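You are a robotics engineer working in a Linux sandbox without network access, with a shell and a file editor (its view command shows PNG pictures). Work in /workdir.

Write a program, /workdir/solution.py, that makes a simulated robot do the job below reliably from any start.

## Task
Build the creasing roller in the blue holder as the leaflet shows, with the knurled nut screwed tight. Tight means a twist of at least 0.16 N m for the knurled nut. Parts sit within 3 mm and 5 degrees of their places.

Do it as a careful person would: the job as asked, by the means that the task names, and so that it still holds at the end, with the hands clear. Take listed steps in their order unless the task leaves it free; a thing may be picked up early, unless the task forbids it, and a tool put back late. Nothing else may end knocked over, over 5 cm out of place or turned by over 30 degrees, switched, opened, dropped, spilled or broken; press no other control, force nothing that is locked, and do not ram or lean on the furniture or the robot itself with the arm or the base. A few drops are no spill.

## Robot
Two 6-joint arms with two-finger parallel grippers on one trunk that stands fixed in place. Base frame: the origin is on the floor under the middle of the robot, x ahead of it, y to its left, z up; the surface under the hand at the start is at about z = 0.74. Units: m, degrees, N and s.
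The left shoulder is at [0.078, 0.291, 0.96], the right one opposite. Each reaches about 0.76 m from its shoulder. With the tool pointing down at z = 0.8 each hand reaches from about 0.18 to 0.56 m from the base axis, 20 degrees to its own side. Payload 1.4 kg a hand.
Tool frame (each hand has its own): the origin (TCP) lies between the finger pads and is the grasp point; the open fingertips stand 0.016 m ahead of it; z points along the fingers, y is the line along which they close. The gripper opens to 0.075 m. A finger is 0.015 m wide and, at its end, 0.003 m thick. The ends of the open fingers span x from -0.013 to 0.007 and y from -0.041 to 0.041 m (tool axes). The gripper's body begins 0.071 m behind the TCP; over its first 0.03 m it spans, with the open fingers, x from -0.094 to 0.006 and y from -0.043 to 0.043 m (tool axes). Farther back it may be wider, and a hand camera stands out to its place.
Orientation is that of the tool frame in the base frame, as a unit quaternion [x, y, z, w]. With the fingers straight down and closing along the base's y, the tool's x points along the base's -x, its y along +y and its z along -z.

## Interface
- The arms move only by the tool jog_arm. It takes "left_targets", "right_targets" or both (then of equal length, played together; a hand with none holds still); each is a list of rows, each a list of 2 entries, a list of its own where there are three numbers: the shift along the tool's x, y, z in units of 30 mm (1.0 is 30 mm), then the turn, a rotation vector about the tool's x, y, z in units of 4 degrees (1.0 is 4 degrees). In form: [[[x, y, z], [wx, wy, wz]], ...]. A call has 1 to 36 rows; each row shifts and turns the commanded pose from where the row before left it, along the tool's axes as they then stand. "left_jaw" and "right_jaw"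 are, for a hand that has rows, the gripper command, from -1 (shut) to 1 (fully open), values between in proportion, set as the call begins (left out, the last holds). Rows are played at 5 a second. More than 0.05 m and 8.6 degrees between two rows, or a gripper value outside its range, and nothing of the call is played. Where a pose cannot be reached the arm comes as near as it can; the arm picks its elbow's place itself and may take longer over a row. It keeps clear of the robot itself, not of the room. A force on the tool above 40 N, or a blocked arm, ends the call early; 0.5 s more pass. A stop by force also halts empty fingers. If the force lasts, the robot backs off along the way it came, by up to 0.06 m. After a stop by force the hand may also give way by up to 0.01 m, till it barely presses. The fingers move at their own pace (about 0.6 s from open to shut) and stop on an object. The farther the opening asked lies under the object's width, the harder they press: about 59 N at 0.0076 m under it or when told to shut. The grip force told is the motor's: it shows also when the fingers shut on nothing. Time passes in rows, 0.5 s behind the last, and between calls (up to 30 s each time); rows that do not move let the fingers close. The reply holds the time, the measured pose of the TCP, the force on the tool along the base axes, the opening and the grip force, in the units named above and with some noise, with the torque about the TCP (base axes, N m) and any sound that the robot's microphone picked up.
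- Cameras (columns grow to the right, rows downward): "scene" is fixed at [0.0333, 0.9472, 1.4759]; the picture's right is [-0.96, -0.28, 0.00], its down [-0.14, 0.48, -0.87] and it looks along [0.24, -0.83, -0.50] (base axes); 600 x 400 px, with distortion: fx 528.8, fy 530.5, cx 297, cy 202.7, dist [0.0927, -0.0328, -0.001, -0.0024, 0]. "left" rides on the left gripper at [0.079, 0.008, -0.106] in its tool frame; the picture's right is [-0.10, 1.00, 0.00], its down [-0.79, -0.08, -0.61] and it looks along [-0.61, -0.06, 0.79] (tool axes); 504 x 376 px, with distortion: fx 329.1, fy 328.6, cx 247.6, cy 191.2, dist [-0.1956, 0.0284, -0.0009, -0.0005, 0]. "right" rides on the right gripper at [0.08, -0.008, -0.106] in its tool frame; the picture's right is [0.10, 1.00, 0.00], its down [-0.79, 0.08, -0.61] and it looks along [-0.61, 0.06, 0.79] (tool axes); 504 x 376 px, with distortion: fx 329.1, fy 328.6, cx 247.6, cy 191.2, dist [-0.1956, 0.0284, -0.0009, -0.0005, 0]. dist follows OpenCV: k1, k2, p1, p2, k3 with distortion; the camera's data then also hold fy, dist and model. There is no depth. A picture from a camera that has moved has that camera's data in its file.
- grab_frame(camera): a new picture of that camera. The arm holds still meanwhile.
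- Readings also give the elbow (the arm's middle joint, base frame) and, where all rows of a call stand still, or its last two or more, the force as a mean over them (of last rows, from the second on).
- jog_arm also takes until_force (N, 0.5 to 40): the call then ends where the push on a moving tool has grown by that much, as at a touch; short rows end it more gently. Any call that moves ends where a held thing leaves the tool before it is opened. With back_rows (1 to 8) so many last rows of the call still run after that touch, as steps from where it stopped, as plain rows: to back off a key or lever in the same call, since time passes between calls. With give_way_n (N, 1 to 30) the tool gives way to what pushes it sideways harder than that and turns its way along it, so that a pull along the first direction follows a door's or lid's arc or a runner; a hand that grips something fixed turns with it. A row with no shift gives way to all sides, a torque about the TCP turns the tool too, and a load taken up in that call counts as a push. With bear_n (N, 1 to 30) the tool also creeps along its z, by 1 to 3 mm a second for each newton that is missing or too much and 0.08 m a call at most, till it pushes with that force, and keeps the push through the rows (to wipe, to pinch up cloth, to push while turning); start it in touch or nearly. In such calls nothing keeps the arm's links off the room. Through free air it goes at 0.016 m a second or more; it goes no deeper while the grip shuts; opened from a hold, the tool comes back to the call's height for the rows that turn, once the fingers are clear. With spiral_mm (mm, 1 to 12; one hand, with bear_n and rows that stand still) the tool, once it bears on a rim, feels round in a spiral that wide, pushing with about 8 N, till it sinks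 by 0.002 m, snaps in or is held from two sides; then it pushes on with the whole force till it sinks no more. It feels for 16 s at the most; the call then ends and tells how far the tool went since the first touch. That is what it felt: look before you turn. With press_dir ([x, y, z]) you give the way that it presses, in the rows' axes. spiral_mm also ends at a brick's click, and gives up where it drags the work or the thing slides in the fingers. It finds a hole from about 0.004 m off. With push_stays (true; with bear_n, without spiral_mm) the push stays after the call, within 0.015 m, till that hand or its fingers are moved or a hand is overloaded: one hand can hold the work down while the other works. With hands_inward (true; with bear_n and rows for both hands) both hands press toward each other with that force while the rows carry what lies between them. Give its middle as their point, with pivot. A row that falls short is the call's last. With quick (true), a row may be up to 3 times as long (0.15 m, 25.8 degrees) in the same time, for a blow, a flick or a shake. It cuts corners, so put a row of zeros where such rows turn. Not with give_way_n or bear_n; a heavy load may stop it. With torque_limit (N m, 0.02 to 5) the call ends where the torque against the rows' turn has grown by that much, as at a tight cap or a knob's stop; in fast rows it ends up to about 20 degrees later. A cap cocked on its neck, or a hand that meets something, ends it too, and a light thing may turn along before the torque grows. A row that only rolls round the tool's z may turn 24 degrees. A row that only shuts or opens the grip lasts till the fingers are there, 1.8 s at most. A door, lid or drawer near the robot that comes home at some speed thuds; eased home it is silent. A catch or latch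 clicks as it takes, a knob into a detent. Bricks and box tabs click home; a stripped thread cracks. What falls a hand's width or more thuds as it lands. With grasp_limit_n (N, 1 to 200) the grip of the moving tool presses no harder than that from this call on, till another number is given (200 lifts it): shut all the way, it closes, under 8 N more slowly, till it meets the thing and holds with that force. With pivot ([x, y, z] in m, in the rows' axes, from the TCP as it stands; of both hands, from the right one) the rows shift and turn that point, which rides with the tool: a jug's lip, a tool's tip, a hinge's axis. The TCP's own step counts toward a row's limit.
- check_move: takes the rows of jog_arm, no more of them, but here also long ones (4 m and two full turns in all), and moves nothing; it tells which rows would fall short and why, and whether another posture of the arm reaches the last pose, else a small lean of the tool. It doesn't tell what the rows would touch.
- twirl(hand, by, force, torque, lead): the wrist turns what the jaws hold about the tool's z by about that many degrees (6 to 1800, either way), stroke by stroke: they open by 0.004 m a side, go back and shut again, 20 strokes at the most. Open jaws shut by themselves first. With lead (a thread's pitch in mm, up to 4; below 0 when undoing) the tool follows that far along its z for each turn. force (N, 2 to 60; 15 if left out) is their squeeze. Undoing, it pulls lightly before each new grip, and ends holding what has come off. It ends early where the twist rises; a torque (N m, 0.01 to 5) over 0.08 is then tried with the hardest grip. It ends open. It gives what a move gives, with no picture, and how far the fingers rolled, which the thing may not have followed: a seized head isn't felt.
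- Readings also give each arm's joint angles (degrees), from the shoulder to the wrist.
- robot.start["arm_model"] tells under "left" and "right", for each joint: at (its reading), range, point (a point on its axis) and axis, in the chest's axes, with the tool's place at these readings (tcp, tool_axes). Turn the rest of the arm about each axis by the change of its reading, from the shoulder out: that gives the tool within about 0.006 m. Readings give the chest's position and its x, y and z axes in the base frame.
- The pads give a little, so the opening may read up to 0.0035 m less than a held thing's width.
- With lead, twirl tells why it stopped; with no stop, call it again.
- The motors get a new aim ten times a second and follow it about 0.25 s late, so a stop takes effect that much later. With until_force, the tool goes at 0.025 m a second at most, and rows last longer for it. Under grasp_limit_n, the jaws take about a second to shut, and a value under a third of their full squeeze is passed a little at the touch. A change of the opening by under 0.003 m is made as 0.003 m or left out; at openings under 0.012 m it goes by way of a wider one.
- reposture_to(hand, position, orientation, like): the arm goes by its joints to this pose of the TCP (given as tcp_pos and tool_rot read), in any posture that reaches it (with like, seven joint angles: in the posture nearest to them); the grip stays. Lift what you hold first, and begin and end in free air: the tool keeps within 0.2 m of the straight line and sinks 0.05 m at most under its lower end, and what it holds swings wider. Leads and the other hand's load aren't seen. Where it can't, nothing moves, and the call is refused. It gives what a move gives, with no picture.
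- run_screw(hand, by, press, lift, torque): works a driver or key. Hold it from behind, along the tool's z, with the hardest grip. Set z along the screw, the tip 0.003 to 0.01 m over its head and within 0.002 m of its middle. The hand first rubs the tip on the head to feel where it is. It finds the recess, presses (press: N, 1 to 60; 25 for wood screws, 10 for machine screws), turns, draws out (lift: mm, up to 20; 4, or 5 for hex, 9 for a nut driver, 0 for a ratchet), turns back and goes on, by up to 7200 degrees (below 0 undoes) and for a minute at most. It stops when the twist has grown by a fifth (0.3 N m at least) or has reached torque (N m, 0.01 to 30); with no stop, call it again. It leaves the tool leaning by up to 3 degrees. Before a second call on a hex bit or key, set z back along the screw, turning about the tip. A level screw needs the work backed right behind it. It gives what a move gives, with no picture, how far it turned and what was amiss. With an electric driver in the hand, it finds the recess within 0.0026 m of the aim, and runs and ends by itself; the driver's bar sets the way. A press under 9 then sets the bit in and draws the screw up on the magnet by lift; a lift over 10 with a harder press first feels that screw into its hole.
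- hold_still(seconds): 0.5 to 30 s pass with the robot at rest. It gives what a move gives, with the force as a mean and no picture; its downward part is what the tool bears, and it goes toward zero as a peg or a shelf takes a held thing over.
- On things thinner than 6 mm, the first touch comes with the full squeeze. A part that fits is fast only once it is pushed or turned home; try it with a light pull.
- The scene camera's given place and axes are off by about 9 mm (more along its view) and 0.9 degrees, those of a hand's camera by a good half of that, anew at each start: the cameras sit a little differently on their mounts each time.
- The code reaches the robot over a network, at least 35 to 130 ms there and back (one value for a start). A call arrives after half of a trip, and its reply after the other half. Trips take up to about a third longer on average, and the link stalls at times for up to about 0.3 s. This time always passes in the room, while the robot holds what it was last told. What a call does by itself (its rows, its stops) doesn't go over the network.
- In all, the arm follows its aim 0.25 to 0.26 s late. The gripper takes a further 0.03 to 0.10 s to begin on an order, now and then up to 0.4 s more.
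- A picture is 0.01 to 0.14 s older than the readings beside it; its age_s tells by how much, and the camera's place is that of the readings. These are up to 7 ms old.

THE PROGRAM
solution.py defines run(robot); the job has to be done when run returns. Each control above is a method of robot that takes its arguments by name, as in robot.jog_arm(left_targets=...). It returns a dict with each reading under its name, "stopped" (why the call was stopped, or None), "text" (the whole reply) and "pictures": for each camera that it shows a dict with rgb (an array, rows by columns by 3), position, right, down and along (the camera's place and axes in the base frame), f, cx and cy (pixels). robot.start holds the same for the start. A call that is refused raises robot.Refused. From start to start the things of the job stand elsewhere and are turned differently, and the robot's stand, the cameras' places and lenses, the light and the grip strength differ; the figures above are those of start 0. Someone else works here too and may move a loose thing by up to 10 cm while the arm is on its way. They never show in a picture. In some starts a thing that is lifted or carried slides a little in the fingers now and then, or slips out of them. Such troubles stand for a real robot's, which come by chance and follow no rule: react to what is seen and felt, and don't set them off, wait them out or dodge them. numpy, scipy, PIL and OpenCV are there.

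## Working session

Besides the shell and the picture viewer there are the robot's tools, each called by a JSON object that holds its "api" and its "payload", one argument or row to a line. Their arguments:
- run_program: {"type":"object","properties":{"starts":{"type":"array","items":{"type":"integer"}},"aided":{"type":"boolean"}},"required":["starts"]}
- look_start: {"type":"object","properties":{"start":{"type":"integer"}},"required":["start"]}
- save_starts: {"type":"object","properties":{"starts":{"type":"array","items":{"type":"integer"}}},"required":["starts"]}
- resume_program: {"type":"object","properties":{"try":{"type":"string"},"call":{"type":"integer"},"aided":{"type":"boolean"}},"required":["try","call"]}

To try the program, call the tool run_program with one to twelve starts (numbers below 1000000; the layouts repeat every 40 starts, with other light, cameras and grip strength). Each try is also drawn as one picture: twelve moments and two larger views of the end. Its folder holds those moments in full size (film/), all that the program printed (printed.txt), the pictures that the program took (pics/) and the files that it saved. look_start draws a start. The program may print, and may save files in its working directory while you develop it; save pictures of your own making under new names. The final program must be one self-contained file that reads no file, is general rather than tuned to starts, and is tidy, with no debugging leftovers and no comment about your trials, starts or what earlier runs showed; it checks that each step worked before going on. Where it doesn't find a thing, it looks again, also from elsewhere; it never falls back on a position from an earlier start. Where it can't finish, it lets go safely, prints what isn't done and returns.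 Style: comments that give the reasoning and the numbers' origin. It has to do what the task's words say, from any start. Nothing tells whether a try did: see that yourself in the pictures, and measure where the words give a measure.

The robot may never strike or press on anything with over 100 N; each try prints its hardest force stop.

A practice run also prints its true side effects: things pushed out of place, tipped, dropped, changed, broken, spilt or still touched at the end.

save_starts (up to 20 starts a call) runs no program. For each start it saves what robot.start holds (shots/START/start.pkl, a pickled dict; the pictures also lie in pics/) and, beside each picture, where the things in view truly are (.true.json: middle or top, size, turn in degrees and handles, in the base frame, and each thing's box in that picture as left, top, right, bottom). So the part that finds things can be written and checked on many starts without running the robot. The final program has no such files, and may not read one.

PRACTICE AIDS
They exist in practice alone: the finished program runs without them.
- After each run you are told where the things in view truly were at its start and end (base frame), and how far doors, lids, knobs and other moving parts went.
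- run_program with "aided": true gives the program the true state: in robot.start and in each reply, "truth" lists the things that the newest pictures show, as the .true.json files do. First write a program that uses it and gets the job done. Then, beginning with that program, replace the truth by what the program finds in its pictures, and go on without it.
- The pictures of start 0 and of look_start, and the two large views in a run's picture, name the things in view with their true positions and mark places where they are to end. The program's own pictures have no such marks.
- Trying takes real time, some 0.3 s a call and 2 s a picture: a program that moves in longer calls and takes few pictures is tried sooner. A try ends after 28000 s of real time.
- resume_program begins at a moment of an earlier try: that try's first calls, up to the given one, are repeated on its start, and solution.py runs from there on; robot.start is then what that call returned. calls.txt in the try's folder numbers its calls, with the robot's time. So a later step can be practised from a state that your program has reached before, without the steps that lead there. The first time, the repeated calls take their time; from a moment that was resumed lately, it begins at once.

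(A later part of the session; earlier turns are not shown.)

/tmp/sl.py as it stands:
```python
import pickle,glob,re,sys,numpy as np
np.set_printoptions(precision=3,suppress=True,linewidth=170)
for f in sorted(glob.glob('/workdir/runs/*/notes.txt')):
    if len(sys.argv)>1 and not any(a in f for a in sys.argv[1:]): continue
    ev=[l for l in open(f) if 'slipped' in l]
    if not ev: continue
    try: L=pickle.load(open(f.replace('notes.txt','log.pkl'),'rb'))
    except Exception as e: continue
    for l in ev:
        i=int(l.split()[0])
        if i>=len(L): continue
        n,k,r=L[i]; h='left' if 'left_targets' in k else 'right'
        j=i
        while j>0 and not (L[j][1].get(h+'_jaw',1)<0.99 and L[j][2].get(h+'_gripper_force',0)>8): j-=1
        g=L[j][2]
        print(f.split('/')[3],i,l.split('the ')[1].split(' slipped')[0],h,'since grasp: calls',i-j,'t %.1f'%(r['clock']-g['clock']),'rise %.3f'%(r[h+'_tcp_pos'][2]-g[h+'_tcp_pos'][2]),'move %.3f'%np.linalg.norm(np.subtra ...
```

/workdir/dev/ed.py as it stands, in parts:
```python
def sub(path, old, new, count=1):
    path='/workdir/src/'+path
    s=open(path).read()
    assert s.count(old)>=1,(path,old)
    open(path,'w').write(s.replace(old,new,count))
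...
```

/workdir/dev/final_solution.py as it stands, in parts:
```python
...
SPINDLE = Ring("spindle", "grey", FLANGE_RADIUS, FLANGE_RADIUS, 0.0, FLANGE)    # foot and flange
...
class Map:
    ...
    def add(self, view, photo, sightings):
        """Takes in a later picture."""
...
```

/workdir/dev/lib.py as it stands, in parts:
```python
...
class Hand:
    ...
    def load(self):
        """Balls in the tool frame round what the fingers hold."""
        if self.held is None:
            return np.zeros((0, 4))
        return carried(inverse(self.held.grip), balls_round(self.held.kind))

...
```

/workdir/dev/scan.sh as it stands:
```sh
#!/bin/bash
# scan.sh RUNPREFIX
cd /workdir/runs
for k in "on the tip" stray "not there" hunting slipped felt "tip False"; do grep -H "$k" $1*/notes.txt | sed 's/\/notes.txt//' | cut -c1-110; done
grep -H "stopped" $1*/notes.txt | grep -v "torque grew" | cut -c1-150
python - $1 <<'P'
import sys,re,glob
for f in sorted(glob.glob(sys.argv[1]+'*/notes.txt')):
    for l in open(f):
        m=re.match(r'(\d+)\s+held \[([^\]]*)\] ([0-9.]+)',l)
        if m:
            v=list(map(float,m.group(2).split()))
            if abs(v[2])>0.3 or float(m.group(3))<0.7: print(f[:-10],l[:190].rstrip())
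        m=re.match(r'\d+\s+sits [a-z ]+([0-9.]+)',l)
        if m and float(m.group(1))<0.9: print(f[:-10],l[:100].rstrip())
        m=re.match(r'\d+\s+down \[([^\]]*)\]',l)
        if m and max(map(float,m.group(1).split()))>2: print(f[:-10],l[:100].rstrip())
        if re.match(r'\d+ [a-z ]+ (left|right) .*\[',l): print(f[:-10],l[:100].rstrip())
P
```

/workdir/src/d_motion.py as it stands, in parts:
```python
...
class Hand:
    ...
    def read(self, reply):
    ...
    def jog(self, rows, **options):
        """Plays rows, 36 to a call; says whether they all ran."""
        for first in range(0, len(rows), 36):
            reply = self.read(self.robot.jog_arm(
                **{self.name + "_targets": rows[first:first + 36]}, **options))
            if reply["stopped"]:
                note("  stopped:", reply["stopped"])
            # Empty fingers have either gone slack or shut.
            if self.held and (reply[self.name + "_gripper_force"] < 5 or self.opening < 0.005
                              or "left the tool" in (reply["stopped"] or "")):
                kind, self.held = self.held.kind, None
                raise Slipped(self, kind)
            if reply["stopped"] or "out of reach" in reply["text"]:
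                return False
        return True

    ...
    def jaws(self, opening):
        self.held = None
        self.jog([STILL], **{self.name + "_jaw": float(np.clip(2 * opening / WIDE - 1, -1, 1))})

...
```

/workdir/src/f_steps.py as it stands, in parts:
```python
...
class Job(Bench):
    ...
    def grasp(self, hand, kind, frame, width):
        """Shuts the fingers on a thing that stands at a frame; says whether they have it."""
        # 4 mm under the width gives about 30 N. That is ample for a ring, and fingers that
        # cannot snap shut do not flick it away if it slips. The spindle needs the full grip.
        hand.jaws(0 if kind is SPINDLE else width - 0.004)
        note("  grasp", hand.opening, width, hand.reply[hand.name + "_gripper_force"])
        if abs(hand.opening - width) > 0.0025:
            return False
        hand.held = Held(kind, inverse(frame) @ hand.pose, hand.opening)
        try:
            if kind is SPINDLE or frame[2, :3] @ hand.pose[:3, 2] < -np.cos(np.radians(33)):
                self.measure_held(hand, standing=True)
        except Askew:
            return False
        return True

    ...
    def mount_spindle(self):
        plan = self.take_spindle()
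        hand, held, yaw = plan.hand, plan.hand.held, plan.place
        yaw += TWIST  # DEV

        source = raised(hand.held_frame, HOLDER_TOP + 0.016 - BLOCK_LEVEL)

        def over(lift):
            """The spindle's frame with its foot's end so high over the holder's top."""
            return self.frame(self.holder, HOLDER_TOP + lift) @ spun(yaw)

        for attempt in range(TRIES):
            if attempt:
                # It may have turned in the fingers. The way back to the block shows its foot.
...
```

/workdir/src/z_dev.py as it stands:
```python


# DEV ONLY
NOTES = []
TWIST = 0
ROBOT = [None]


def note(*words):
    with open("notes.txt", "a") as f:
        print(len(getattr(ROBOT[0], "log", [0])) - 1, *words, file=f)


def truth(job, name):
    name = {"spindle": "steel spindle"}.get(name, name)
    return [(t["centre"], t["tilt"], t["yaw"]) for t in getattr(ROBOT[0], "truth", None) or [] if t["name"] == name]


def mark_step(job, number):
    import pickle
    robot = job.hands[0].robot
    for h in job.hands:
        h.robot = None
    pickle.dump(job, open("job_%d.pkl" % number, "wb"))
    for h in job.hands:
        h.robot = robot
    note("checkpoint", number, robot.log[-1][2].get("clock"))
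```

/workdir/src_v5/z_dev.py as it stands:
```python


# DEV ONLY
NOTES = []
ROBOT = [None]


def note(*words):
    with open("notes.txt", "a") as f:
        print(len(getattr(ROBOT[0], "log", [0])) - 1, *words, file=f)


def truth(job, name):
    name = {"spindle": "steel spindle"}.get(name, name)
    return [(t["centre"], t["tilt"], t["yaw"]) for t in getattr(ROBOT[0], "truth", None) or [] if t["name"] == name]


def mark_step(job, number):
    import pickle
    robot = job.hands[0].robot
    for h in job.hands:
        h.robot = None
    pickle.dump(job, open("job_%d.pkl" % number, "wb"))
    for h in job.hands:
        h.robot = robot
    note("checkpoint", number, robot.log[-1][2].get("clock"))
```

```bash
cd /workdir; python /tmp/sl.py 048; bash dev/scan.sh 048 | cut -c1-200; grep -h twists runs/048*/notes.txt | cut -c1-160
```

```text
048_start202 167 creasing wheel left since grasp: calls 3 t 4.5 rise 0.128 move 0.027 F 19.8 stopped in row 4 (left hand):  False
048_start204 335 knurled nut left since grasp: calls 2 t 2.0 rise 0.038 move 0.002 F 33.8 stopped in row 6 (left hand):  False
048_start212 162 creasing wheel right since grasp: calls 2 t 2.6 rise 0.035 move 0.002 F 21.8 stopped in row 7 (right hand): False
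048_start226 169 creasing wheel left since grasp: calls 3 t 4.3 rise 0.135 move 0.035 F 11.3 stopped in row 4 (left hand):  False
048_start244 177 creasing wheel left since grasp: calls 3 t 4.5 rise 0.154 move 0.077 F 22.6 stopped in row 6 (left hand):  True
048_start202:46   stray spindle block
048_start202:80   stray spindle block
048_start204:58   stray holder
048_start212:43   stray spindle block
048_start215:44   stray spindle block
048_start218:44   stray spindle block
048_start226:45   stray spindle block
048_start227:44   stray spindle block
048_start228:44   stray spindle block
048_start231:46   stray spindle block
048_start232:76   stray holder
048_start202:172   not there creasing wheel [0.39 0.11 0.  ]
048_start211:212   not there long spacer [0.28 0.2  0.  ]
048_start218:127   not there feed wheel [0.33 0.17 0.  ]
048_start231:115   not there short spacer [ 0.41 -0.18  0.  ]
048_start202:172   hunting creasing wheel right
048_start202:176   hunting creasing wheel left
048_start204:337   hunting knurled nut left
048_start204:340   hunting knurled nut right
048_start204:344   hunting knurled nut left
048_start218:127   hunting feed wheel left
048_start218:130   hunting feed wheel right
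048_start218:134   hunting feed wheel left
048_start202:167 the creasing wheel slipped out of the fingers
048_start204:335 the knurled nut slipped out of the fingers
048_start212:162 the creasing wheel slipped out of the fingers
048_start226:169 the creasing wheel slipped out of the fingers
048_start244:177 the creasing wheel slipped out of the fingers
048_start218:72   felt [-0.11 -1.13 -2.68]
048_start211:312   tip False False [437.39  95.37 904.4 ] [([0.437, 0.1, 0.828], 0, -90.0)]
048_start211:314   tip False False [437.43  95.33 904.4 ] [([0.437, 0.1, 0.828], 0, -90.0)]
048_start202/notes.txt:167   stopped: stopped in row 4 (left hand): the held thing left the tool; the commanded pose is now the measured one
048_start204/notes.txt:335   stopped: stopped in row 6 (left hand): the held thing left the tool; the commanded pose is now the measured one
048_start212/notes.txt:162   stopped: stopped in row 7 (right hand): the held thing left the tool; the commanded pose is now the measured one
048_start226/notes.txt:169   stopped: stopped in row 4 (left hand): the held thing left the tool; the commanded pose is now the measured one
048_start244/notes.txt:177   stopped: stopped in row 6 (left hand): the held thing left the tool; the commanded pose is now the measured one
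048_start202 190   held [-0.78 -0.17  0.5  -0.   -0.02] 1.0 at [326.91 157.35 740.63] [([0.574, 0.041, 0.747], 0, 43.0), ([0.327, 0.162, 0.747], 0, -26.0)]
048_start202 231   held [-0.24  0.17  0.48 -0.   -0.02] 0.8875 at [365.18 287.64 740.49] [([0.364, 0.291, 0.756], 0, -38.0)]
048_start202 271   held [ 0.18 -0.32 -0.64  0.   -0.  ] 1.0 at [573.46  34.09 739.53] [([0.574, 0.04, 0.747], 0, 43.0), ([0.488, 0.1, 0.821], 0, -24.0)]
048_start202 275   held [-0.47  0.01 -0.76 -1.49 -0.02] 0.9875 at [504.82 133.21 928.39] [([0.504, 0.138, 0.935], 2, 19.0), ([0.488, 0.1, 0.821], 0, -24.0)]
048_start202 305   held [ 0.32 -0.2  -0.71 -0.   -0.05] 0.9875 at [514.01 -97.51 739.6 ] [([0.514, -0.093, 0.746], 0, 49.0)]
048_start204 126   held [ 0.56  0.16 -0.97 -0.   -0.03] 0.925 at [ 492.11 -115.38  739.26] [([0.494, -0.119, 0.748], 0, -178.0)]
048_start204 213   held [-0.33 -0.12  0.38 -0.    0.02] 0.9 at [503.06  68.41 739.82] [([0.505, 0.066, 0.756], 0, -69.0)]
048_start204 255   held [ 1.04  0.4  -0.6  -0.    0.  ] 1.0 at [ 409.01 -218.63  739.13] [([0.41, -0.222, 0.747], 0, -147.0), ([0.437, 0.1, 0.821], 0, -89.0)]
048_start204 259   held [ 0.67  0.02 -0.55  0.46 -0.02] 0.9875 at [403.55 132.17 925.02] [([0.406, 0.13, 0.932], 1, -117.0), ([0.437, 0.1, 0.821], 0, -89.0)]
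048_start204 359   held [-0.13 -0.09  0.33 -0.    0.01] 0.8625 at [295.04 134.65 740.38] [([0.297, 0.133, 0.748], 0, -77.0)]
048_start211 41   held [ 0.54 -0.34 -0.39 -0.   -0.01] 0.95 at [490.09 229.1  747.26] [([0.491, 0.232, 0.824], 0, -99.0)]
048_start211 89   held [ 1.15 -0.44  1.31 -0.    0.01] 0.8625 at [377.03  12.2  741.07] [([0.378, 0.016, 0.75], 0, -104.0)]
048_start211 265   held [ 2.47  0.68 -1.59 -0.    0.01] 1.0 at [ 500.3  -236.87  738.69] [([0.437, 0.1, 0.821], 0, 79.0), ([0.5, -0.232, 0.747], 0, 90.0)]
048_start211 308   held [-0.19 -1.28  0.89 -0.   -0.01] 0.925 at [510.57  14.17 740.83] [([0.511, 0.019, 0.746], 0, 98.0)]
048_start212 86   held [-1.24  0.03 -0.38 -1.76 -0.  ] 0.8125 at [412.38  34.02 926.74] [([0.413, 0.032, 0.936], 2, 122.0)]
048_start212 292   held [-0.15 -0.5   0.51 -0.    0.01] 0.9125 at [455.72 -36.99 740.27] [([0.457, -0.039, 0.746], 0, -147.0)]
048_start212 335   held [-0.35  0.05 -0.35 -0.81 -0.03] 0.85 at [363.15  26.49 927.73] [([0.364, 0.026, 0.935], 0, 122.0)]
048_start215 130   held [-0.25 -0.08 -3.05 -1.45 -0.02] 0.825 at [499.35  79.62 920.68] [([0.502, 0.079, 0.93], 0, -14.0)]
048_start215 166   held [ 0.18 -0.43 -0.49  0.    0.01] 0.975 at [512.34 -44.4  739.81] [([0.647, -0.121, 0.747], 0, 176.0), ([0.515, -0.045, 0.747], 0, 107.0)]
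048_start215 209   held [ 0.53 -0.01  0.43 -0.    0.01] 0.9125 at [595.4  106.08 740.26] [([0.598, 0.106, 0.756], 0, 121.0)]
048_start215 249   held [ 0.45  1.27 -1.21  0.   -0.01] 0.9875 at [ 644.84 -118.98  739.03] [([0.647, -0.121, 0.747], 0, 176.0), ([0.487, 0.051, 0.821], 0, 111.0)]
048_start215 290   held [-0.46 -0.75 -0.32 -0.   -0.01] 0.9875 at [310.09  -7.55 739.74] [([0.313, -0.008, 0.746], 0, 44.0)]
048_start218 41   held [ 0.89 -0.05 -0.44 -0.   -0.01] 0.9 at [456.19 147.69 746.99] [([0.457, 0.147, 0.824], 0, -88.0)]
048_start218 79   held [-0.25 -0.03 -2.85 -0.57  0.01] 0.85 at [390.26  -2.46 772.72] [([0.39, -0.002, 0.851], 0, -77.0)]
048_start218 226   held [-0.03 -0.6   1.   -0.   -0.01] 0.975 at [486.36  66.66 740.51] [([0.517, -0.009, 0.747], 0, 38.0), ([0.488, 0.066, 0.747], 0, -85.0)]
048_start218 334 steel collar left 3.12 -20 [ 0.28 -0.01  0.74]
048_start218 345   held [-0.28  0.32  0.57 -0.    0.01] 0.9375 at [203.18  -5.65 740.81] [([0.205, -0.005, 0.746], 0, 21.0)]
048_start218 402   held [-0.35  0.22  1.08 -0.   -0.01] 0.7625 at [303.34  47.58 741.15] [([0.305, 0.049, 0.748], 0, 63.0)]
048_start226 42   held [ 0.63  0.25 -0.31 -0.   -0.01] 0.8 at [418.93 198.64 747.22] [([0.419, 0.2, 0.824], 0, -88.0)]
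048_start226 88   held [-0.18  0.05 -2.83 -0.05  0.01] 0.8625 at [358.29  29.56 924.37] [([0.358, 0.032, 0.933], 1, 15.0)]
048_start226 127   held [-0.06  0.47  0.91 -0.   -0.  ] 0.9375 at [271.91  69.34 740.78] [([0.273, 0.071, 0.748], 0, -94.0)]
048_start226 227   held [ 0.76 -0.56  0.87  0.   -0.  ] 0.925 at [499.55 163.6  740.31] [([0.499, 0.165, 0.756], 0, -40.0)]
048_start226 264   held [-0.86 -0.09  0.38 -0.   -0.02] 1.0 at [453.29  55.97 740.41] [([0.455, 0.058, 0.747], 0, 162.0), ([0.387, 0.001, 0.821], 0, 151.0)]
048_start226 306   held [-0.74  0.19 -0.37 -0.   -0.02] 0.9625 at [269.4  -46.8  739.75] [([0.27, -0.045, 0.746], 0, 99.0)]
048_start226 352   held [-0.27  0.   -3.16 -2.83 -0.01] 0.8 at [386.42  -1.14 906.71] [([0.387, 0.001, 0.914], 2, -63.0)]
048_start227 83   held [ 0.52 -1.04 -0.31 -0.   -0.01] 0.925 at [301.01 -58.9  739.98] [([0.301, -0.06, 0.749], 0, -140.0)]
048_start227 125   held [ 0.72  0.69  0.62 -0.    0.01] 0.875 at [306.33  13.51 741.13] [([0.307, 0.012, 0.749], 0, 88.0)]
048_start227 129   held [-0.01  0.   -0.67 -3.17 -0.01] 0.925 at [366.45  22.87 926.96] [([0.366, 0.021, 0.935], 2, 53.0)]
048_start227 209   held [ 0.47  1.65  0.76 -0.   -0.  ] 0.9 at [326.    73.66 740.93] [([0.327, 0.074, 0.756], 0, -18.0)]
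048_start227 237 creasing wheel left 3.02 -20 [ 0.27 -0.01  0.74]
048_start227 248   held [-0.93 -0.37  1.06 -0.    0.  ] 0.8375 at [204.39 223.49 741.17] [([0.206, 0.222, 0.747], 0, 74.0), ([0.387, 0.001, 0.821], 0, 57.0)]
048_start227 311   held [ 0.21  0.29 -0.42 -0.    0.01] 0.9375 at [ 501.93 -112.18  739.92] [([0.504, -0.114, 0.746], 0, 104.0)]
048_start228 41   held [ 0.87 -0.09 -0.4  -0.   -0.01] 0.9 at [533.84  97.49 747.02] [([0.533, 0.096, 0.824], 0, -81.0)]
048_start228 82   held [-0.14  0.47 -0.35 -0.    0.02] 0.8875 at [324.92  70.56 739.84] [([0.326, 0.067, 0.749], 0, 170.0)]
048_start228 86   held [ 0.27  0.1  -1.7  -0.14  0.01] 0.8125 at [466.34  -9.57 926.83] [([0.466, -0.014, 0.936], 1, 146.0)]
048_start228 281   held [ 0.49  0.4   0.33 -0.   -0.01] 0.925 at [ 531.79 -188.39  740.09] [([0.531, -0.193, 0.746], 0, 115.0)]
048_start231 43   held [ 1.01 -0.41 -0.82 -0.   -0.02] 0.825 at [367.59 185.11 746.91] [([0.366, 0.186, 0.824], 0, -108.0)]
048_start231 248   held [-0.49  0.86  0.6  -0.   -0.01] 0.9875 at [386.9   90.45 740.44] [([0.385, 0.091, 0.747], 0, 173.0), ([0.437, 0.0, 0.821], 0, -44.0)]
048_start231 321   held [ 0.86  0.37 -1.03 -0.    0.  ] 0.95 at [353.81 -48.49 738.97] [([0.351, -0.049, 0.748], 0, -151.0)]
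048_start232 44   held [ 0.99 -0.12 -1.04 -0.   -0.03] 0.875 at [407.87 201.6  746.79] [([0.406, 0.201, 0.824], 0, -126.0)]
048_start232 91   held [-2.11  0.17  1.85 -0.   -0.01] 0.7875 at [224.42 198.48 741.72] [([0.224, 0.199, 0.749], 0, 13.0)]
048_start232 133   held [ 1.72 -0.35  0.83 -0.   -0.01] 0.9125 at [303.68 -40.72 740.57] [([0.304, -0.042, 0.748], 1, -169.0)]
048_start232 173   held [-0.35  0.88  0.74 -0.   -0.01] 0.975 at [460.47  61.05 740.94] [([0.546, -0.266, 0.747], 0, -178.0), ([0.46, 0.06, 0.747], 0, -11.0)]
048_start232 217   held [-0.28  0.33  0.5  -0.   -0.02] 0.825 at [ 417.34 -102.    740.82] [([0.418, -0.103, 0.756], 0, 9.0)]
048_start232 254   held [-0.7  -0.81  0.79 -0.    0.  ] 0.9875 at [ 545.87 -265.7   740.93] [([0.546, -0.266, 0.747], 0, -178.0), ([0.387, 0.0, 0.821], 0, -38.0)]
048_start232 330   held [-1.03  0.2   0.74 -0.    0.  ] 0.85 at [321.35  80.77 740.57] [([0.322, 0.079, 0.748], 0, -55.0)]
048_start244 46   held [ 0.78 -0.16 -1.22 -0.   -0.04] 0.85 at [399.72 298.68 746.82] [([0.401, 0.296, 0.824], 0, -124.0)]
048_start244 235   held [ 0.42 -0.12  0.59 -0.   -0.02] 0.8625 at [504.54  68.59 740.82] [([0.506, 0.065, 0.757], 0, -69.0)]
048_start244 276   held [-0.9  -0.53  0.4  -0.   -0.01] 0.975 at [532.74 128.21 740.58] [([0.437, 0.101, 0.821], 0, -113.0), ([0.535, 0.125, 0.747], 0, -86.0)]
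048_start244 315   held [ 0.51  0.82 -0.57 -0.   -0.01] 0.975 at [543.96 -30.84 739.34] [([0.544, -0.034, 0.746], 0, 173.0)]
048_start244 319   held [ 0.98  0.01 -0.31  0.12 -0.01] 0.95 at [412.37 127.6  929.96] [([0.414, 0.124, 0.936], 0, -174.0)]
048_start244 356   held [-0.42  0.68  0.55 -0.   -0.  ] 0.8375 at [298.3  136.24 740.52] [([0.3, 0.133, 0.748], 0, -86.0)]
491   twists [0.05, 0.2, 0.25, 0.26, 0.31, 0.3, 0.3, 0.35, 0.27, 0.25, 0.3, 0.42, 0.58]
482   twists [0.04, 0.08, 0.21, 0.27, 0.3, 0.46]
486   twists [0.05, 0.05, 0.27, 0.3, 0.29, 0.31, 0.32, 0.37, 0.25, 0.22, 0.11, 0.24, 0.33, 0.36, 0.55]
460   twists [0.12, 0.26, 0.27, 0.29, 0.32, 0.28, 0.32, 0.52]
466   twists [0.09, 0.23, 0.25, 0.25, 0.3, 0.33, 0.3, 0.52]
529   twists [0.05, 0.05, 0.25, 0.25, 0.27, 0.31, 0.26, 0.38, 0.46]
482   twists [0.06, 0.07, 0.28, 0.32, 0.35, 0.29, 0.5]
472   twists [0.03, 0.03, 0.23, 0.31, 0.28, 0.27, 0.34, 0.46]
452   twists [0.11, 0.21, 0.25, 0.29, 0.32, 0.3, 0.34, 0.6]
464   twists [0.04, 0.2, 0.24, 0.29, 0.28, 0.26, 0.28, 0.51]
465   twists [0.01, 0.02, 0.24, 0.26, 0.29, 0.26, 0.31, 0.42, 0.49]
482   twists [-0.01, 0.01, 0.16, 0.31, 0.34, 0.28, 0.46]
```

```bash
cd /workdir; python - <<'E'
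import glob,re,collections,numpy as np
np.set_printoptions(precision=1,suppress=True,linewidth=170)
D=collections.defaultdict(list)
for f in sorted(glob.glob('runs/04[48]*/notes.txt')):
    for l in open(f):
        m=re.match(r'\d+\s+grasp (\S+) (\S+) (\S+)',l)
        if m: D[m.group(2)].append((float(m.group(1))*1e3,float(m.group(3))))
for k,v in D.items():
    v=np.array(v); print(k,len(v),'opening',np.percentile(v[:,0],[0,10,50,90,100]),'force',np.percentile(v[:,1],[0,10,50,90,100]))
import pickle
# least gripper force while holding
for f in sorted(glob.glob('runs/048*/log.pkl')):
    L=pickle.load(open(f,'rb')); hold={'left':None,'right':None}; out=[]
    for i,(n,k,r) in enumerate(L):
        if n!='jog_arm': continue
        for h in hold:
            if h+'_jaw' in k:
                if hold[h]: out.append('%.0f>%.0f'%(hold[h][0],min(hold[h])))
                hold[h]=[r[h+'_gripper_force']] if r[h+'_gripper_force']>5 and k[h+'_jaw']>-0.99 else None
            elif hold[h] and h+'_targets' in k: hold[h].append(r[h+'_gripper_force'])
    print(f[5:17],' '.join(out))
E
grep -v checkpoint runs/048_start218/notes.txt | sed -n 1,32p | cut -c1-150
```

```text
0.012 27 opening [ 0.   0.  10.9 11.1 11.2] force [37.2 40.1 54.2 58.9 59.7]
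0.046 18 opening [44.1 44.2 44.8 45.1 45.2] force [13.8 15.7 20.4 24.8 33.6]
0.026 36 opening [24.5 24.6 24.8 25.1 25.2] force [17.1 19.6 22.9 28.3 31.1]
0.048 41 opening [45.9 46.  46.7 47.2 47.3] force [11.3 15.  20.  27.7 29.3]
0.032 19 opening [30.4 30.5 30.8 31.2 31.2] force [17.8 19.7 23.  29.2 34.6]
0.0294 19 opening [29.3 29.3 29.6 30.  30. ] force [28.9 29.3 34.2 44.  52.8]
048_start202 15>14 18>18 20>0 20>19 23>22 18>13 22>22 29>28
048_start204 17>17 22>22 23>23 22>22 18>13 22>22 34>0 34>33
048_start211 21>20 27>27 21>21 31>30 27>26 31>30 53>52
048_start212 22>17 22>21 22>0 13>12 22>21 22>22 22>21 32>30
048_start215 20>19 19>18 17>16 20>18 15>15 20>19 29>29
048_start218 34>33 23>23 24>23 30>29 29>28 35>34 28>27 45>44
048_start226 23>22 23>23 11>0 18>17 23>22 12>12 23>22 35>34
048_start227 23>22 23>21 12>12 23>23 18>18 24>22 23>22 35>34
048_start228 20>19 20>19 20>19 20>19 20>19 20>19 29>29
048_start231 21>20 21>20 22>21 21>19 17>16 22>21 32>31
048_start232 20>19 29>28 29>29 28>28 29>29 29>28 39>38
048_start244 14>13 22>22 23>0 17>16 17>17 22>22 21>18 29>28
30 spindle left 1.04 15
40   grasp 0.0109 0.012 59.3
41   held [ 0.89 -0.05 -0.44 -0.   -0.01] 0.9 at [456.19 147.69 746.99] [([0.457, 0.147, 0.824], 0, -88.0)]
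42   held [ 0.01 -0.01 -0.   -0.   -0.01] 0.85 at [456.09 147.68 746.94] [([0.457, 0.147, 0.824], 0, -88.0)]
44   stray spindle block
44   held [ 0.05 -0.1   0.   -0.    0.04] 0.775 at [448.54 150.04 783.13] [([0.452, 0.149, 0.861], 2, -88.0)]
46   held [-0.03  0.03  0.   -0.    0.05] 0.775 at [448.7  150.35 795.11] [([0.452, 0.149, 0.872], 2, -88.0)]
48   held [ 0.09  0.04  0.   -0.    0.04] 0.9 at [434.14 113.37 793.59] [([0.436, 0.112, 0.871], 1, -89.0)]
50   held [-0.11 -0.08  0.   -0.    0.02] 0.85 at [419.1   76.32 793.34] [([0.42, 0.076, 0.871], 0, -89.0)]
52   held [-0.04 -0.03  0.   -0.    0.05] 0.825 at [402.52  38.01 789.63] [([0.403, 0.038, 0.867], 0, -90.0)]
54   held [ 0.09 -0.04  0.   -0.    0.02] 0.8 at [387.11   0.62 789.93] [([0.388, 0.001, 0.867], 0, -79.0)]
59   held [ 0.05 -0.03  0.   -0.    0.03] 0.925 at [385.45   0.06 775.71] [([0.386, 0.0, 0.853], 0, -79.0)]
65   aimed [1.19 0.04 2.58]
72   felt [-0.11 -1.13 -2.68]
76   held [-0.49  0.03 -0.3  -0.04  0.03] 0.9 at [386.77  -0.05 771.48] [([0.387, 0.0, 0.849], 0, -79.0)]
77   held [-0.03 -0.01  0.   -0.    0.03] 0.9 at [386.6    0.05 771.59] [([0.387, 0.0, 0.849], 0, -79.0)]
79   held [-0.25 -0.03 -2.85 -0.57  0.01] 0.85 at [390.26  -2.46 772.72] [([0.39, -0.002, 0.851], 0, -77.0)]
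81   held [ 0.01 -0.01  0.   -0.    0.01] 0.875 at [388.16  -0.52 785.06] [([0.389, -0.001, 0.863], 1, -77.0)]
83   held [-0.01 -0.02  0.   -0.    0.  ] 0.875 at [404.56  36.43 788.36] [([0.405, 0.035, 0.866], 1, -76.0)]
85   held [-0.02 -0.01 -0.   -0.   -0.01] 0.95 at [421.62  72.88 789.78] [([0.423, 0.072, 0.868], 1, -76.0)]
87   held [-0.01  0.03  0.   -0.    0.01] 0.875 at [437.66 110.81 788.59] [([0.439, 0.11, 0.867], 1, -76.0)]
89   held [-0.04 -0.04  0.   -0.    0.02] 0.875 at [457.13 147.48 791.63] [([0.458, 0.147, 0.869], 1, -76.0)]
90   held [-0.    0.    0.   -0.    0.02] 0.9 at [457.15 147.47 791.61] [([0.458, 0.147, 0.869], 1, -76.0)]
92   held [ 0.07  0.02  0.   -0.    0.01] 0.85 at [441.33 111.29 792.45] [([0.443, 0.111, 0.87], 1, -76.0)]
94   held [-0.06 -0.06 -0.   -0.   -0.  ] 0.925 at [422.37  74.74 789.84] [([0.424, 0.074, 0.868], 1, -76.0)]
96   held [ 0.03  0.01  0.   -0.    0.02] 0.85 at [405.11  37.5  789.24] [([0.406, 0.038, 0.867], 1, -77.0)]
98   held [-0.03  0.03  0.   -0.    0.02] 0.825 at [385.94   0.91 790.76] [([0.387, 0.0, 0.869], 1, -77.0)]
98   yaw -43.5 -30.0
99   held [ 0.   -0.01  0.   -0.    0.02] 0.9 at [385.94   0.83 790.82] [([0.387, 0.0, 0.869], 1, -77.0)]
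101   held [-0.09  0.05  0.   -0.    0.02] 0.85 at [386.52   0.   789.72] [([0.388, -0.001, 0.868], 1, -90.0)]
106   held [ 0.04 -0.02  0.   -0.    0.03] 0.85 at [385.9   -0.83 776.22] [([0.387, -0.001, 0.854], 1, -91.0)]
112   aimed [-0.63  1.3   1.51]
```

```bash
cd /workdir; python /tmp/sl.py | cut -c1-120; ls runs | wc -l; grep -l "checkpoint 9" runs/*/notes.txt | wc -l; cat dev/exp_drop.py
```

```text
031_start204 155 creasing wheel right since grasp: calls 3 t 4.5 rise 0.131 move 0.011 F 58.0 stopped in row 4 (right ha
032_start219 185 creasing wheel left since grasp: calls 3 t 5.1 rise 0.200 move 0.021 F 52.7 stopped in row 7 (left hand
032_start221 190 long spacer right since grasp: calls 3 t 5.0 rise 0.176 move 0.158 F 58.0 stopped in row 8 (right hand)
033_start228 150 creasing wheel right since grasp: calls 2 t 2.1 rise 0.033 move 0.003 F 49.8 stopped in row 5 (right ha
033_start231 320 knurled nut right since grasp: calls 2 t 2.3 rise 0.036 move 0.003 F 54.7 stopped in row 6 (right hand)
033_start232 274 creasing wheel right since grasp: calls 2 t 2.3 rise 0.035 move 0.002 F 49.8 stopped in row 6 (right ha
034_start241 328 creasing wheel left since grasp: calls 2 t 2.0 rise 0.037 move 0.003 F 51.4 stopped in row 6 (left hand
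034_start244 332 knurled nut left since grasp: calls 2 t 2.5 rise 0.041 move 0.003 F 57.9 stopped in row 7 (left hand): 
034_start256 243 creasing wheel left since grasp: calls 3 t 4.9 rise 0.096 move 0.115 F 50.1 stopped in row 5 (left hand
034_start256 296 steel collar left since grasp: calls 3 t 4.6 rise 0.166 move 0.031 F 50.0 stopped in row 5 (left hand):
034_start256 350 knurled nut right since grasp: calls 2 t 2.6 rise 0.035 move 0.003 F 50.3 stopped in row 6 (right hand)
041_start1041 315 creasing wheel right since grasp: calls 2 t 3.9 rise 0.140 move 0.009 F 52.1 stopped in row 5 (right h
041_start1041 332 creasing wheel right since grasp: calls 1 t 2.1 rise 0.038 move 0.001 F 51.4 stopped in row 6 (right h
041_start1041 348 creasing wheel right since grasp: calls 2 t 7.0 rise 0.067 move 0.313 F 52.8 stopped in row 23 (right 
041_start1110 317 knurled nut left since grasp: calls 3 t 3.9 rise 0.148 move 0.024 F 59.8 stopped in row 5 (left hand):
041_start241 272 creasing wheel left since grasp: calls 3 t 4.6 rise 0.196 move 0.005 F 51.7 stopped in row 6 (left hand
041_start242 274 steel collar left since grasp: calls 2 t 2.4 rise 0.032 move 0.004 F 58.1 stopped in row 7 (left hand):
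041_start242 295 steel collar left since grasp: calls 3 t 4.7 rise 0.169 move 0.032 F 58.3 stopped in row 5 (left hand):
048_start202 167 creasing wheel left since grasp: calls 3 t 4.5 rise 0.128 move 0.027 F 19.8 stopped in row 4 (left hand
048_start204 335 knurled nut left since grasp: calls 2 t 2.0 rise 0.038 move 0.002 F 33.8 stopped in row 6 (left hand): 
048_start212 162 creasing wheel right since grasp: calls 2 t 2.6 rise 0.035 move 0.002 F 21.8 stopped in row 7 (right ha
048_start226 169 creasing wheel left since grasp: calls 3 t 4.3 rise 0.135 move 0.035 F 11.3 stopped in row 4 (left hand
048_start244 177 creasing wheel left since grasp: calls 3 t 4.5 rise 0.154 move 0.077 F 22.6 stopped in row 6 (left hand
141
88
import pickle,sys,json
def run(robot):
    o=json.load(open('/workdir/dev/opt.json'))
    L=pickle.load(open('/workdir/runs/%s/log.pkl'%o['run'],'rb'))
    h=o['hand']
    for i in range(o['first'],o['last']+1):
        n,k,_=L[i]; k=dict(k)
        if i==o['first']:
            if o.get('limit'): k['grasp_limit_n']=o['limit']
            if o.get('open'): k[h+'_jaw']=2*o['open']/0.075-1
        r=getattr(robot,n)(**k)
        print(i,n,r.get(h+'_tcp_pos'),r.get(h+'_opening'),r.get(h+'_gripper_force'),(r['stopped'] or '')[:60],[(t['centre'],t['tilt'],t['yaw']) for t in r['truth'] if t['name']==o['name']])
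```

```bash
cd /workdir; grep -H "not there" runs/0[34]*/notes.txt | sed 's/\/notes.txt//; s/runs.//' | cut -c1-90; grep -H "second sight" runs/04[48]*/notes.txt | sed 's/\/notes.txt//; s/runs.//' | cut -c1-120
```

```text
031_start204:142   not there creasing wheel [0.59 0.12 0.  ]
031_start211:111   not there short spacer [0.3  0.11 0.  ]
032_start216:34   not there spindle block [ 0.31  0.2  -0.49]
032_start216:206   not there creasing wheel [0.56 0.26 0.  ]
032_start217:350   not there knurled nut [0.43 0.1  0.  ]
032_start217:361   not there knurled nut [0.43 0.1  0.  ]
032_start217:372   not there knurled nut [0.43 0.1  0.  ]
032_start217:383   not there knurled nut [0.43 0.1  0.  ]
032_start217:394   not there knurled nut [0.43 0.1  0.  ]
032_start217:405   not there knurled nut [0.43 0.1  0.  ]
032_start217:416   not there knurled nut [0.43 0.1  0.  ]
032_start217:427   not there knurled nut [0.43 0.1  0.  ]
032_start218:285   not there steel collar [ 0.2  -0.01  0.  ]
033_start226:163   not there creasing wheel [0.46 0.07 0.  ]
033_start228:155   not there creasing wheel [ 0.33 -0.1   0.  ]
033_start231:305   not there knurled nut [ 0.35 -0.05  0.  ]
033_start234:102   not there short spacer [ 0.59 -0.02  0.  ]
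033_start235:112   not there short spacer [ 0.43 -0.2   0.  ]
033_start236:110   not there short spacer [ 0.58 -0.18  0.  ]
034_start238:75   not there feed wheel [0.44 0.28 0.  ]
034_start239:149   not there creasing wheel [ 0.46 -0.11  0.  ]
034_start240:195   not there long spacer [0.24 0.03 0.  ]
034_start241:230   not there creasing wheel [ 0.65 -0.02  0.  ]
034_start241:255   not there creasing wheel [ 0.65 -0.02  0.  ]
034_start241:303   not there creasing wheel [0.31 0.   0.  ]
034_start245:272   not there steel collar [0.45 0.04 0.  ]
041_start1008:157   not there creasing wheel [0.27 0.01 0.  ]
041_start1018:301   not there steel collar [ 0.2  -0.01  0.  ]
041_start1018:331   not there steel collar [ 0.2  -0.01  0.  ]
041_start1041:358   not there creasing wheel [0.32 0.01 0.  ]
041_start1041:361   not there creasing wheel [ 0.4 -0.   0. ]
041_start1097:320   not there knurled nut [0.43 0.1  0.  ]
041_start1097:331   not there knurled nut [0.43 0.1  0.  ]
041_start1097:342   not there knurled nut [0.43 0.1  0.  ]
041_start1097:353   not there knurled nut [0.43 0.1  0.  ]
041_start1110:355   not there knurled nut [ 0.43 -0.17  0.  ]
041_start1110:378   not there knurled nut [ 0.43 -0.17  0.  ]
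041_start1110:401   not there knurled nut [ 0.43 -0.17  0.  ]
041_start1110:415   not there knurled nut [ 0.43 -0.17  0.  ]
041_start1110:438   not there knurled nut [ 0.43 -0.17  0.  ]
041_start1110:461   not there knurled nut [ 0.43 -0.17  0.  ]
041_start1110:484   not there knurled nut [ 0.43 -0.17  0.  ]
041_start1110:507   not there knurled nut [ 0.43 -0.17  0.  ]
041_start241:73   not there feed wheel [0.51 0.25 0.  ]
044_start219:197   not there long spacer [0.62 0.24 0.  ]
044_start221:306   not there knurled nut [ 0.48 -0.33  0.  ]
048_start202:172   not there creasing wheel [0.39 0.11 0.  ]
048_start211:212   not there long spacer [0.28 0.2  0.  ]
048_start218:127   not there feed wheel [0.33 0.17 0.  ]
048_start231:115   not there short spacer [ 0.41 -0.18  0.  ]
044_start219:197   second sight long spacer True 0.35 [ 5.38 -1.48 -0.   -0.   -0.08]
044_start221:306   second sight knurled nut True 0.2875 [-0.83 -0.25 -0.    0.    0.05]
048_start202:172   second sight creasing wheel True 0.4625 [-1.68  0.11 -0.    0.   -0.06]
048_start202:224   second sight long spacer False 0.975 [ 0.37  0.46  0.   -0.   -0.02]
048_start211:212   second sight long spacer True 0.3 [-2.1  -2.46 -0.    0.   -0.05]
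048_start218:127   second sight feed wheel True 0.25 [-0.53 -1.07  0.    0.   -0.02]
048_start231:115   second sight short spacer True 0.2875 [ 0.53 -0.62 -0.    0.   -0.02]
```

```bash
cd /workdir; cp -r src src_v6; cat > /tmp/e8.py <<'E'
import sys; sys.path.insert(0,'/workdir/dev')
from ed import *
sub('f_steps.py','''        yaw += TWIST  # DEV

''','')
sub('z_dev.py','TWIST = 0\n','')
sub('d_motion.py','''            if self.held and (reply[self.name + "_gripper_force"] < 5 or self.opening < 0.005
                              or "left the tool" in (reply["stopped"] or "")):
''','''            if self.held and (reply[self.name + "_gripper_force"] < 5 or self.opening < 0.005):
''')
sub('f_steps.py','''        # 4 mm under the width gives about 30 N. That is ample for a ring, and fingers that
        # cannot snap shut do not flick it away if it slips. The spindle needs the full grip.
        hand.jaws(0 if kind is SPINDLE else width - 0.004)
''','''        # 4.5 mm under the width gives about 25 N. That is ample for a ring, and fingers that
        # cannot snap shut do not flick it away if it slips. The spindle needs the full grip.
        hand.jaws(0 if kind is SPINDLE else width - 0.0045)
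''')
E
python /tmp/e8.py; bash dev/build.sh; cat dev/final.py; python dev/final.py; awk 'length>100 {print FILENAME": "FNR": "length": "$0}' dev/final_solution.py; python -m pyflakes dev/final_solution.py 2>&1 | head; python - <<'E'
import re,ast
s=open('/workdir/dev/final_solution.py').read()
t=ast.parse(s)
names=set()
for n in ast.walk(t):
    if isinstance(n,(ast.FunctionDef,ast.ClassDef)): names.add(n.name)
    if isinstance(n,ast.Name) and isinstance(n.ctx,ast.Store): names.add(n.id)
    if isinstance(n,ast.Attribute) and isinstance(n.ctx,ast.Store): names.add(n.attr)
    if isinstance(n,ast.arg): names.add(n.arg)
    if isinstance(n,ast.alias): names.add(n.asname or n.name)
print([n for n in names if len(re.findall(r'\b'+n+r'\b',s))<2])
# unused locals
for f in ast.walk(t):
    if isinstance(f,ast.FunctionDef):
        st={n.id for n in ast.walk(f) if isinstance(n,ast.Name) and isinstance(n.ctx,ast.Store)}|{a.arg for a in f.args.args}
        ld={n.id for n in ast.walk(f) if isinstance(n,ast.Name) and isinstance(n.ctx,ast.Load)}
        u=st-ld-{'_','self'}
        if u: print(f.name,u)
E
```

```text
"""lib.py without the dev notes -> /workdir/dev/final_solution.py"""
import ast,glob,re
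src=''.join(open(f).read() for f in sorted(glob.glob('/workdir/src/[a-y]_*.py')))
tree=ast.parse(src); drop=set()
def dev(n):
    if isinstance(n,ast.Expr) and isinstance(n.value,ast.Call) and getattr(n.value.func,'id','') in('note','mark_step'): return True
    return isinstance(n,ast.If) and not n.orelse and all(map(dev,n.body))
for n in ast.walk(tree):
    if dev(n): drop|=set(range(n.lineno,n.end_lineno+1))
out=''.join(l for i,l in enumerate(src.splitlines(True),1) if i not in drop and not l.rstrip().endswith('# DEV'))
assert not re.search(r'\bnote\(|\btruth\(|DEV',out); ast.parse(out)
open('/workdir/dev/final_solution.py','w').write(out); print(out.count('\n'),'lines; longest',max(map(len,out.split('\n'))))
1895 lines; longest 104
dev/final_solution.py: 349: 101:         rest, hull = copy(self), cv2.convexHull(self.camera.project(points).round().astype(np.int32))
dev/final_solution.py: 350: 101:         rest.free = cv2.polylines(cv2.fillPoly(self.free.copy(), [hull], 0), [hull], True, 0, margin)
dev/final_solution.py: 534: 102:     """A first guess for fit_top, where the spindle has slid by up to 5 cm and swung by 30 degrees."""
dev/final_solution.py: 574: 101:                key=lambda yaw: sum(foot_support(photo, frame @ spun(yaw)) for photo, frame in shots))
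dev/final_solution.py: 639: 102:                 cells = middles[:, None] + (1000 * comb @ turn(yaw * UP).T)[:, :2].round().astype(int)
dev/final_solution.py: 777: 102:         misfit = np.array([np.median(found, 0) for found in self.tips[name]]) - camera.project(points)
dev/final_solution.py: 1003: 102:         return angles + self.arm.levers(angles, self.play) @ self.chart.errors(self.name) + self.slack
dev/final_solution.py: 1130: 103:         self.jog([STILL] * 3, bear_n=6, spiral_mm=1000 * width, press_dir=(-self.pose[2, :3]).tolist())
dev/final_solution.py: 1481: 104:                     best = Plan(cost + pick[0] + place[0], hand, tilt, grip, opening, pick[1], place[1])
dev/final_solution.py: 1845: 101:                                                       for yaw in np.arange(first - 6, last - 1, -6)],
python3.13: No module named pyflakes
['SHOULDER', 'FLEX', 'ZERO', 'DRIFT']
thread_on {'rest'}
```

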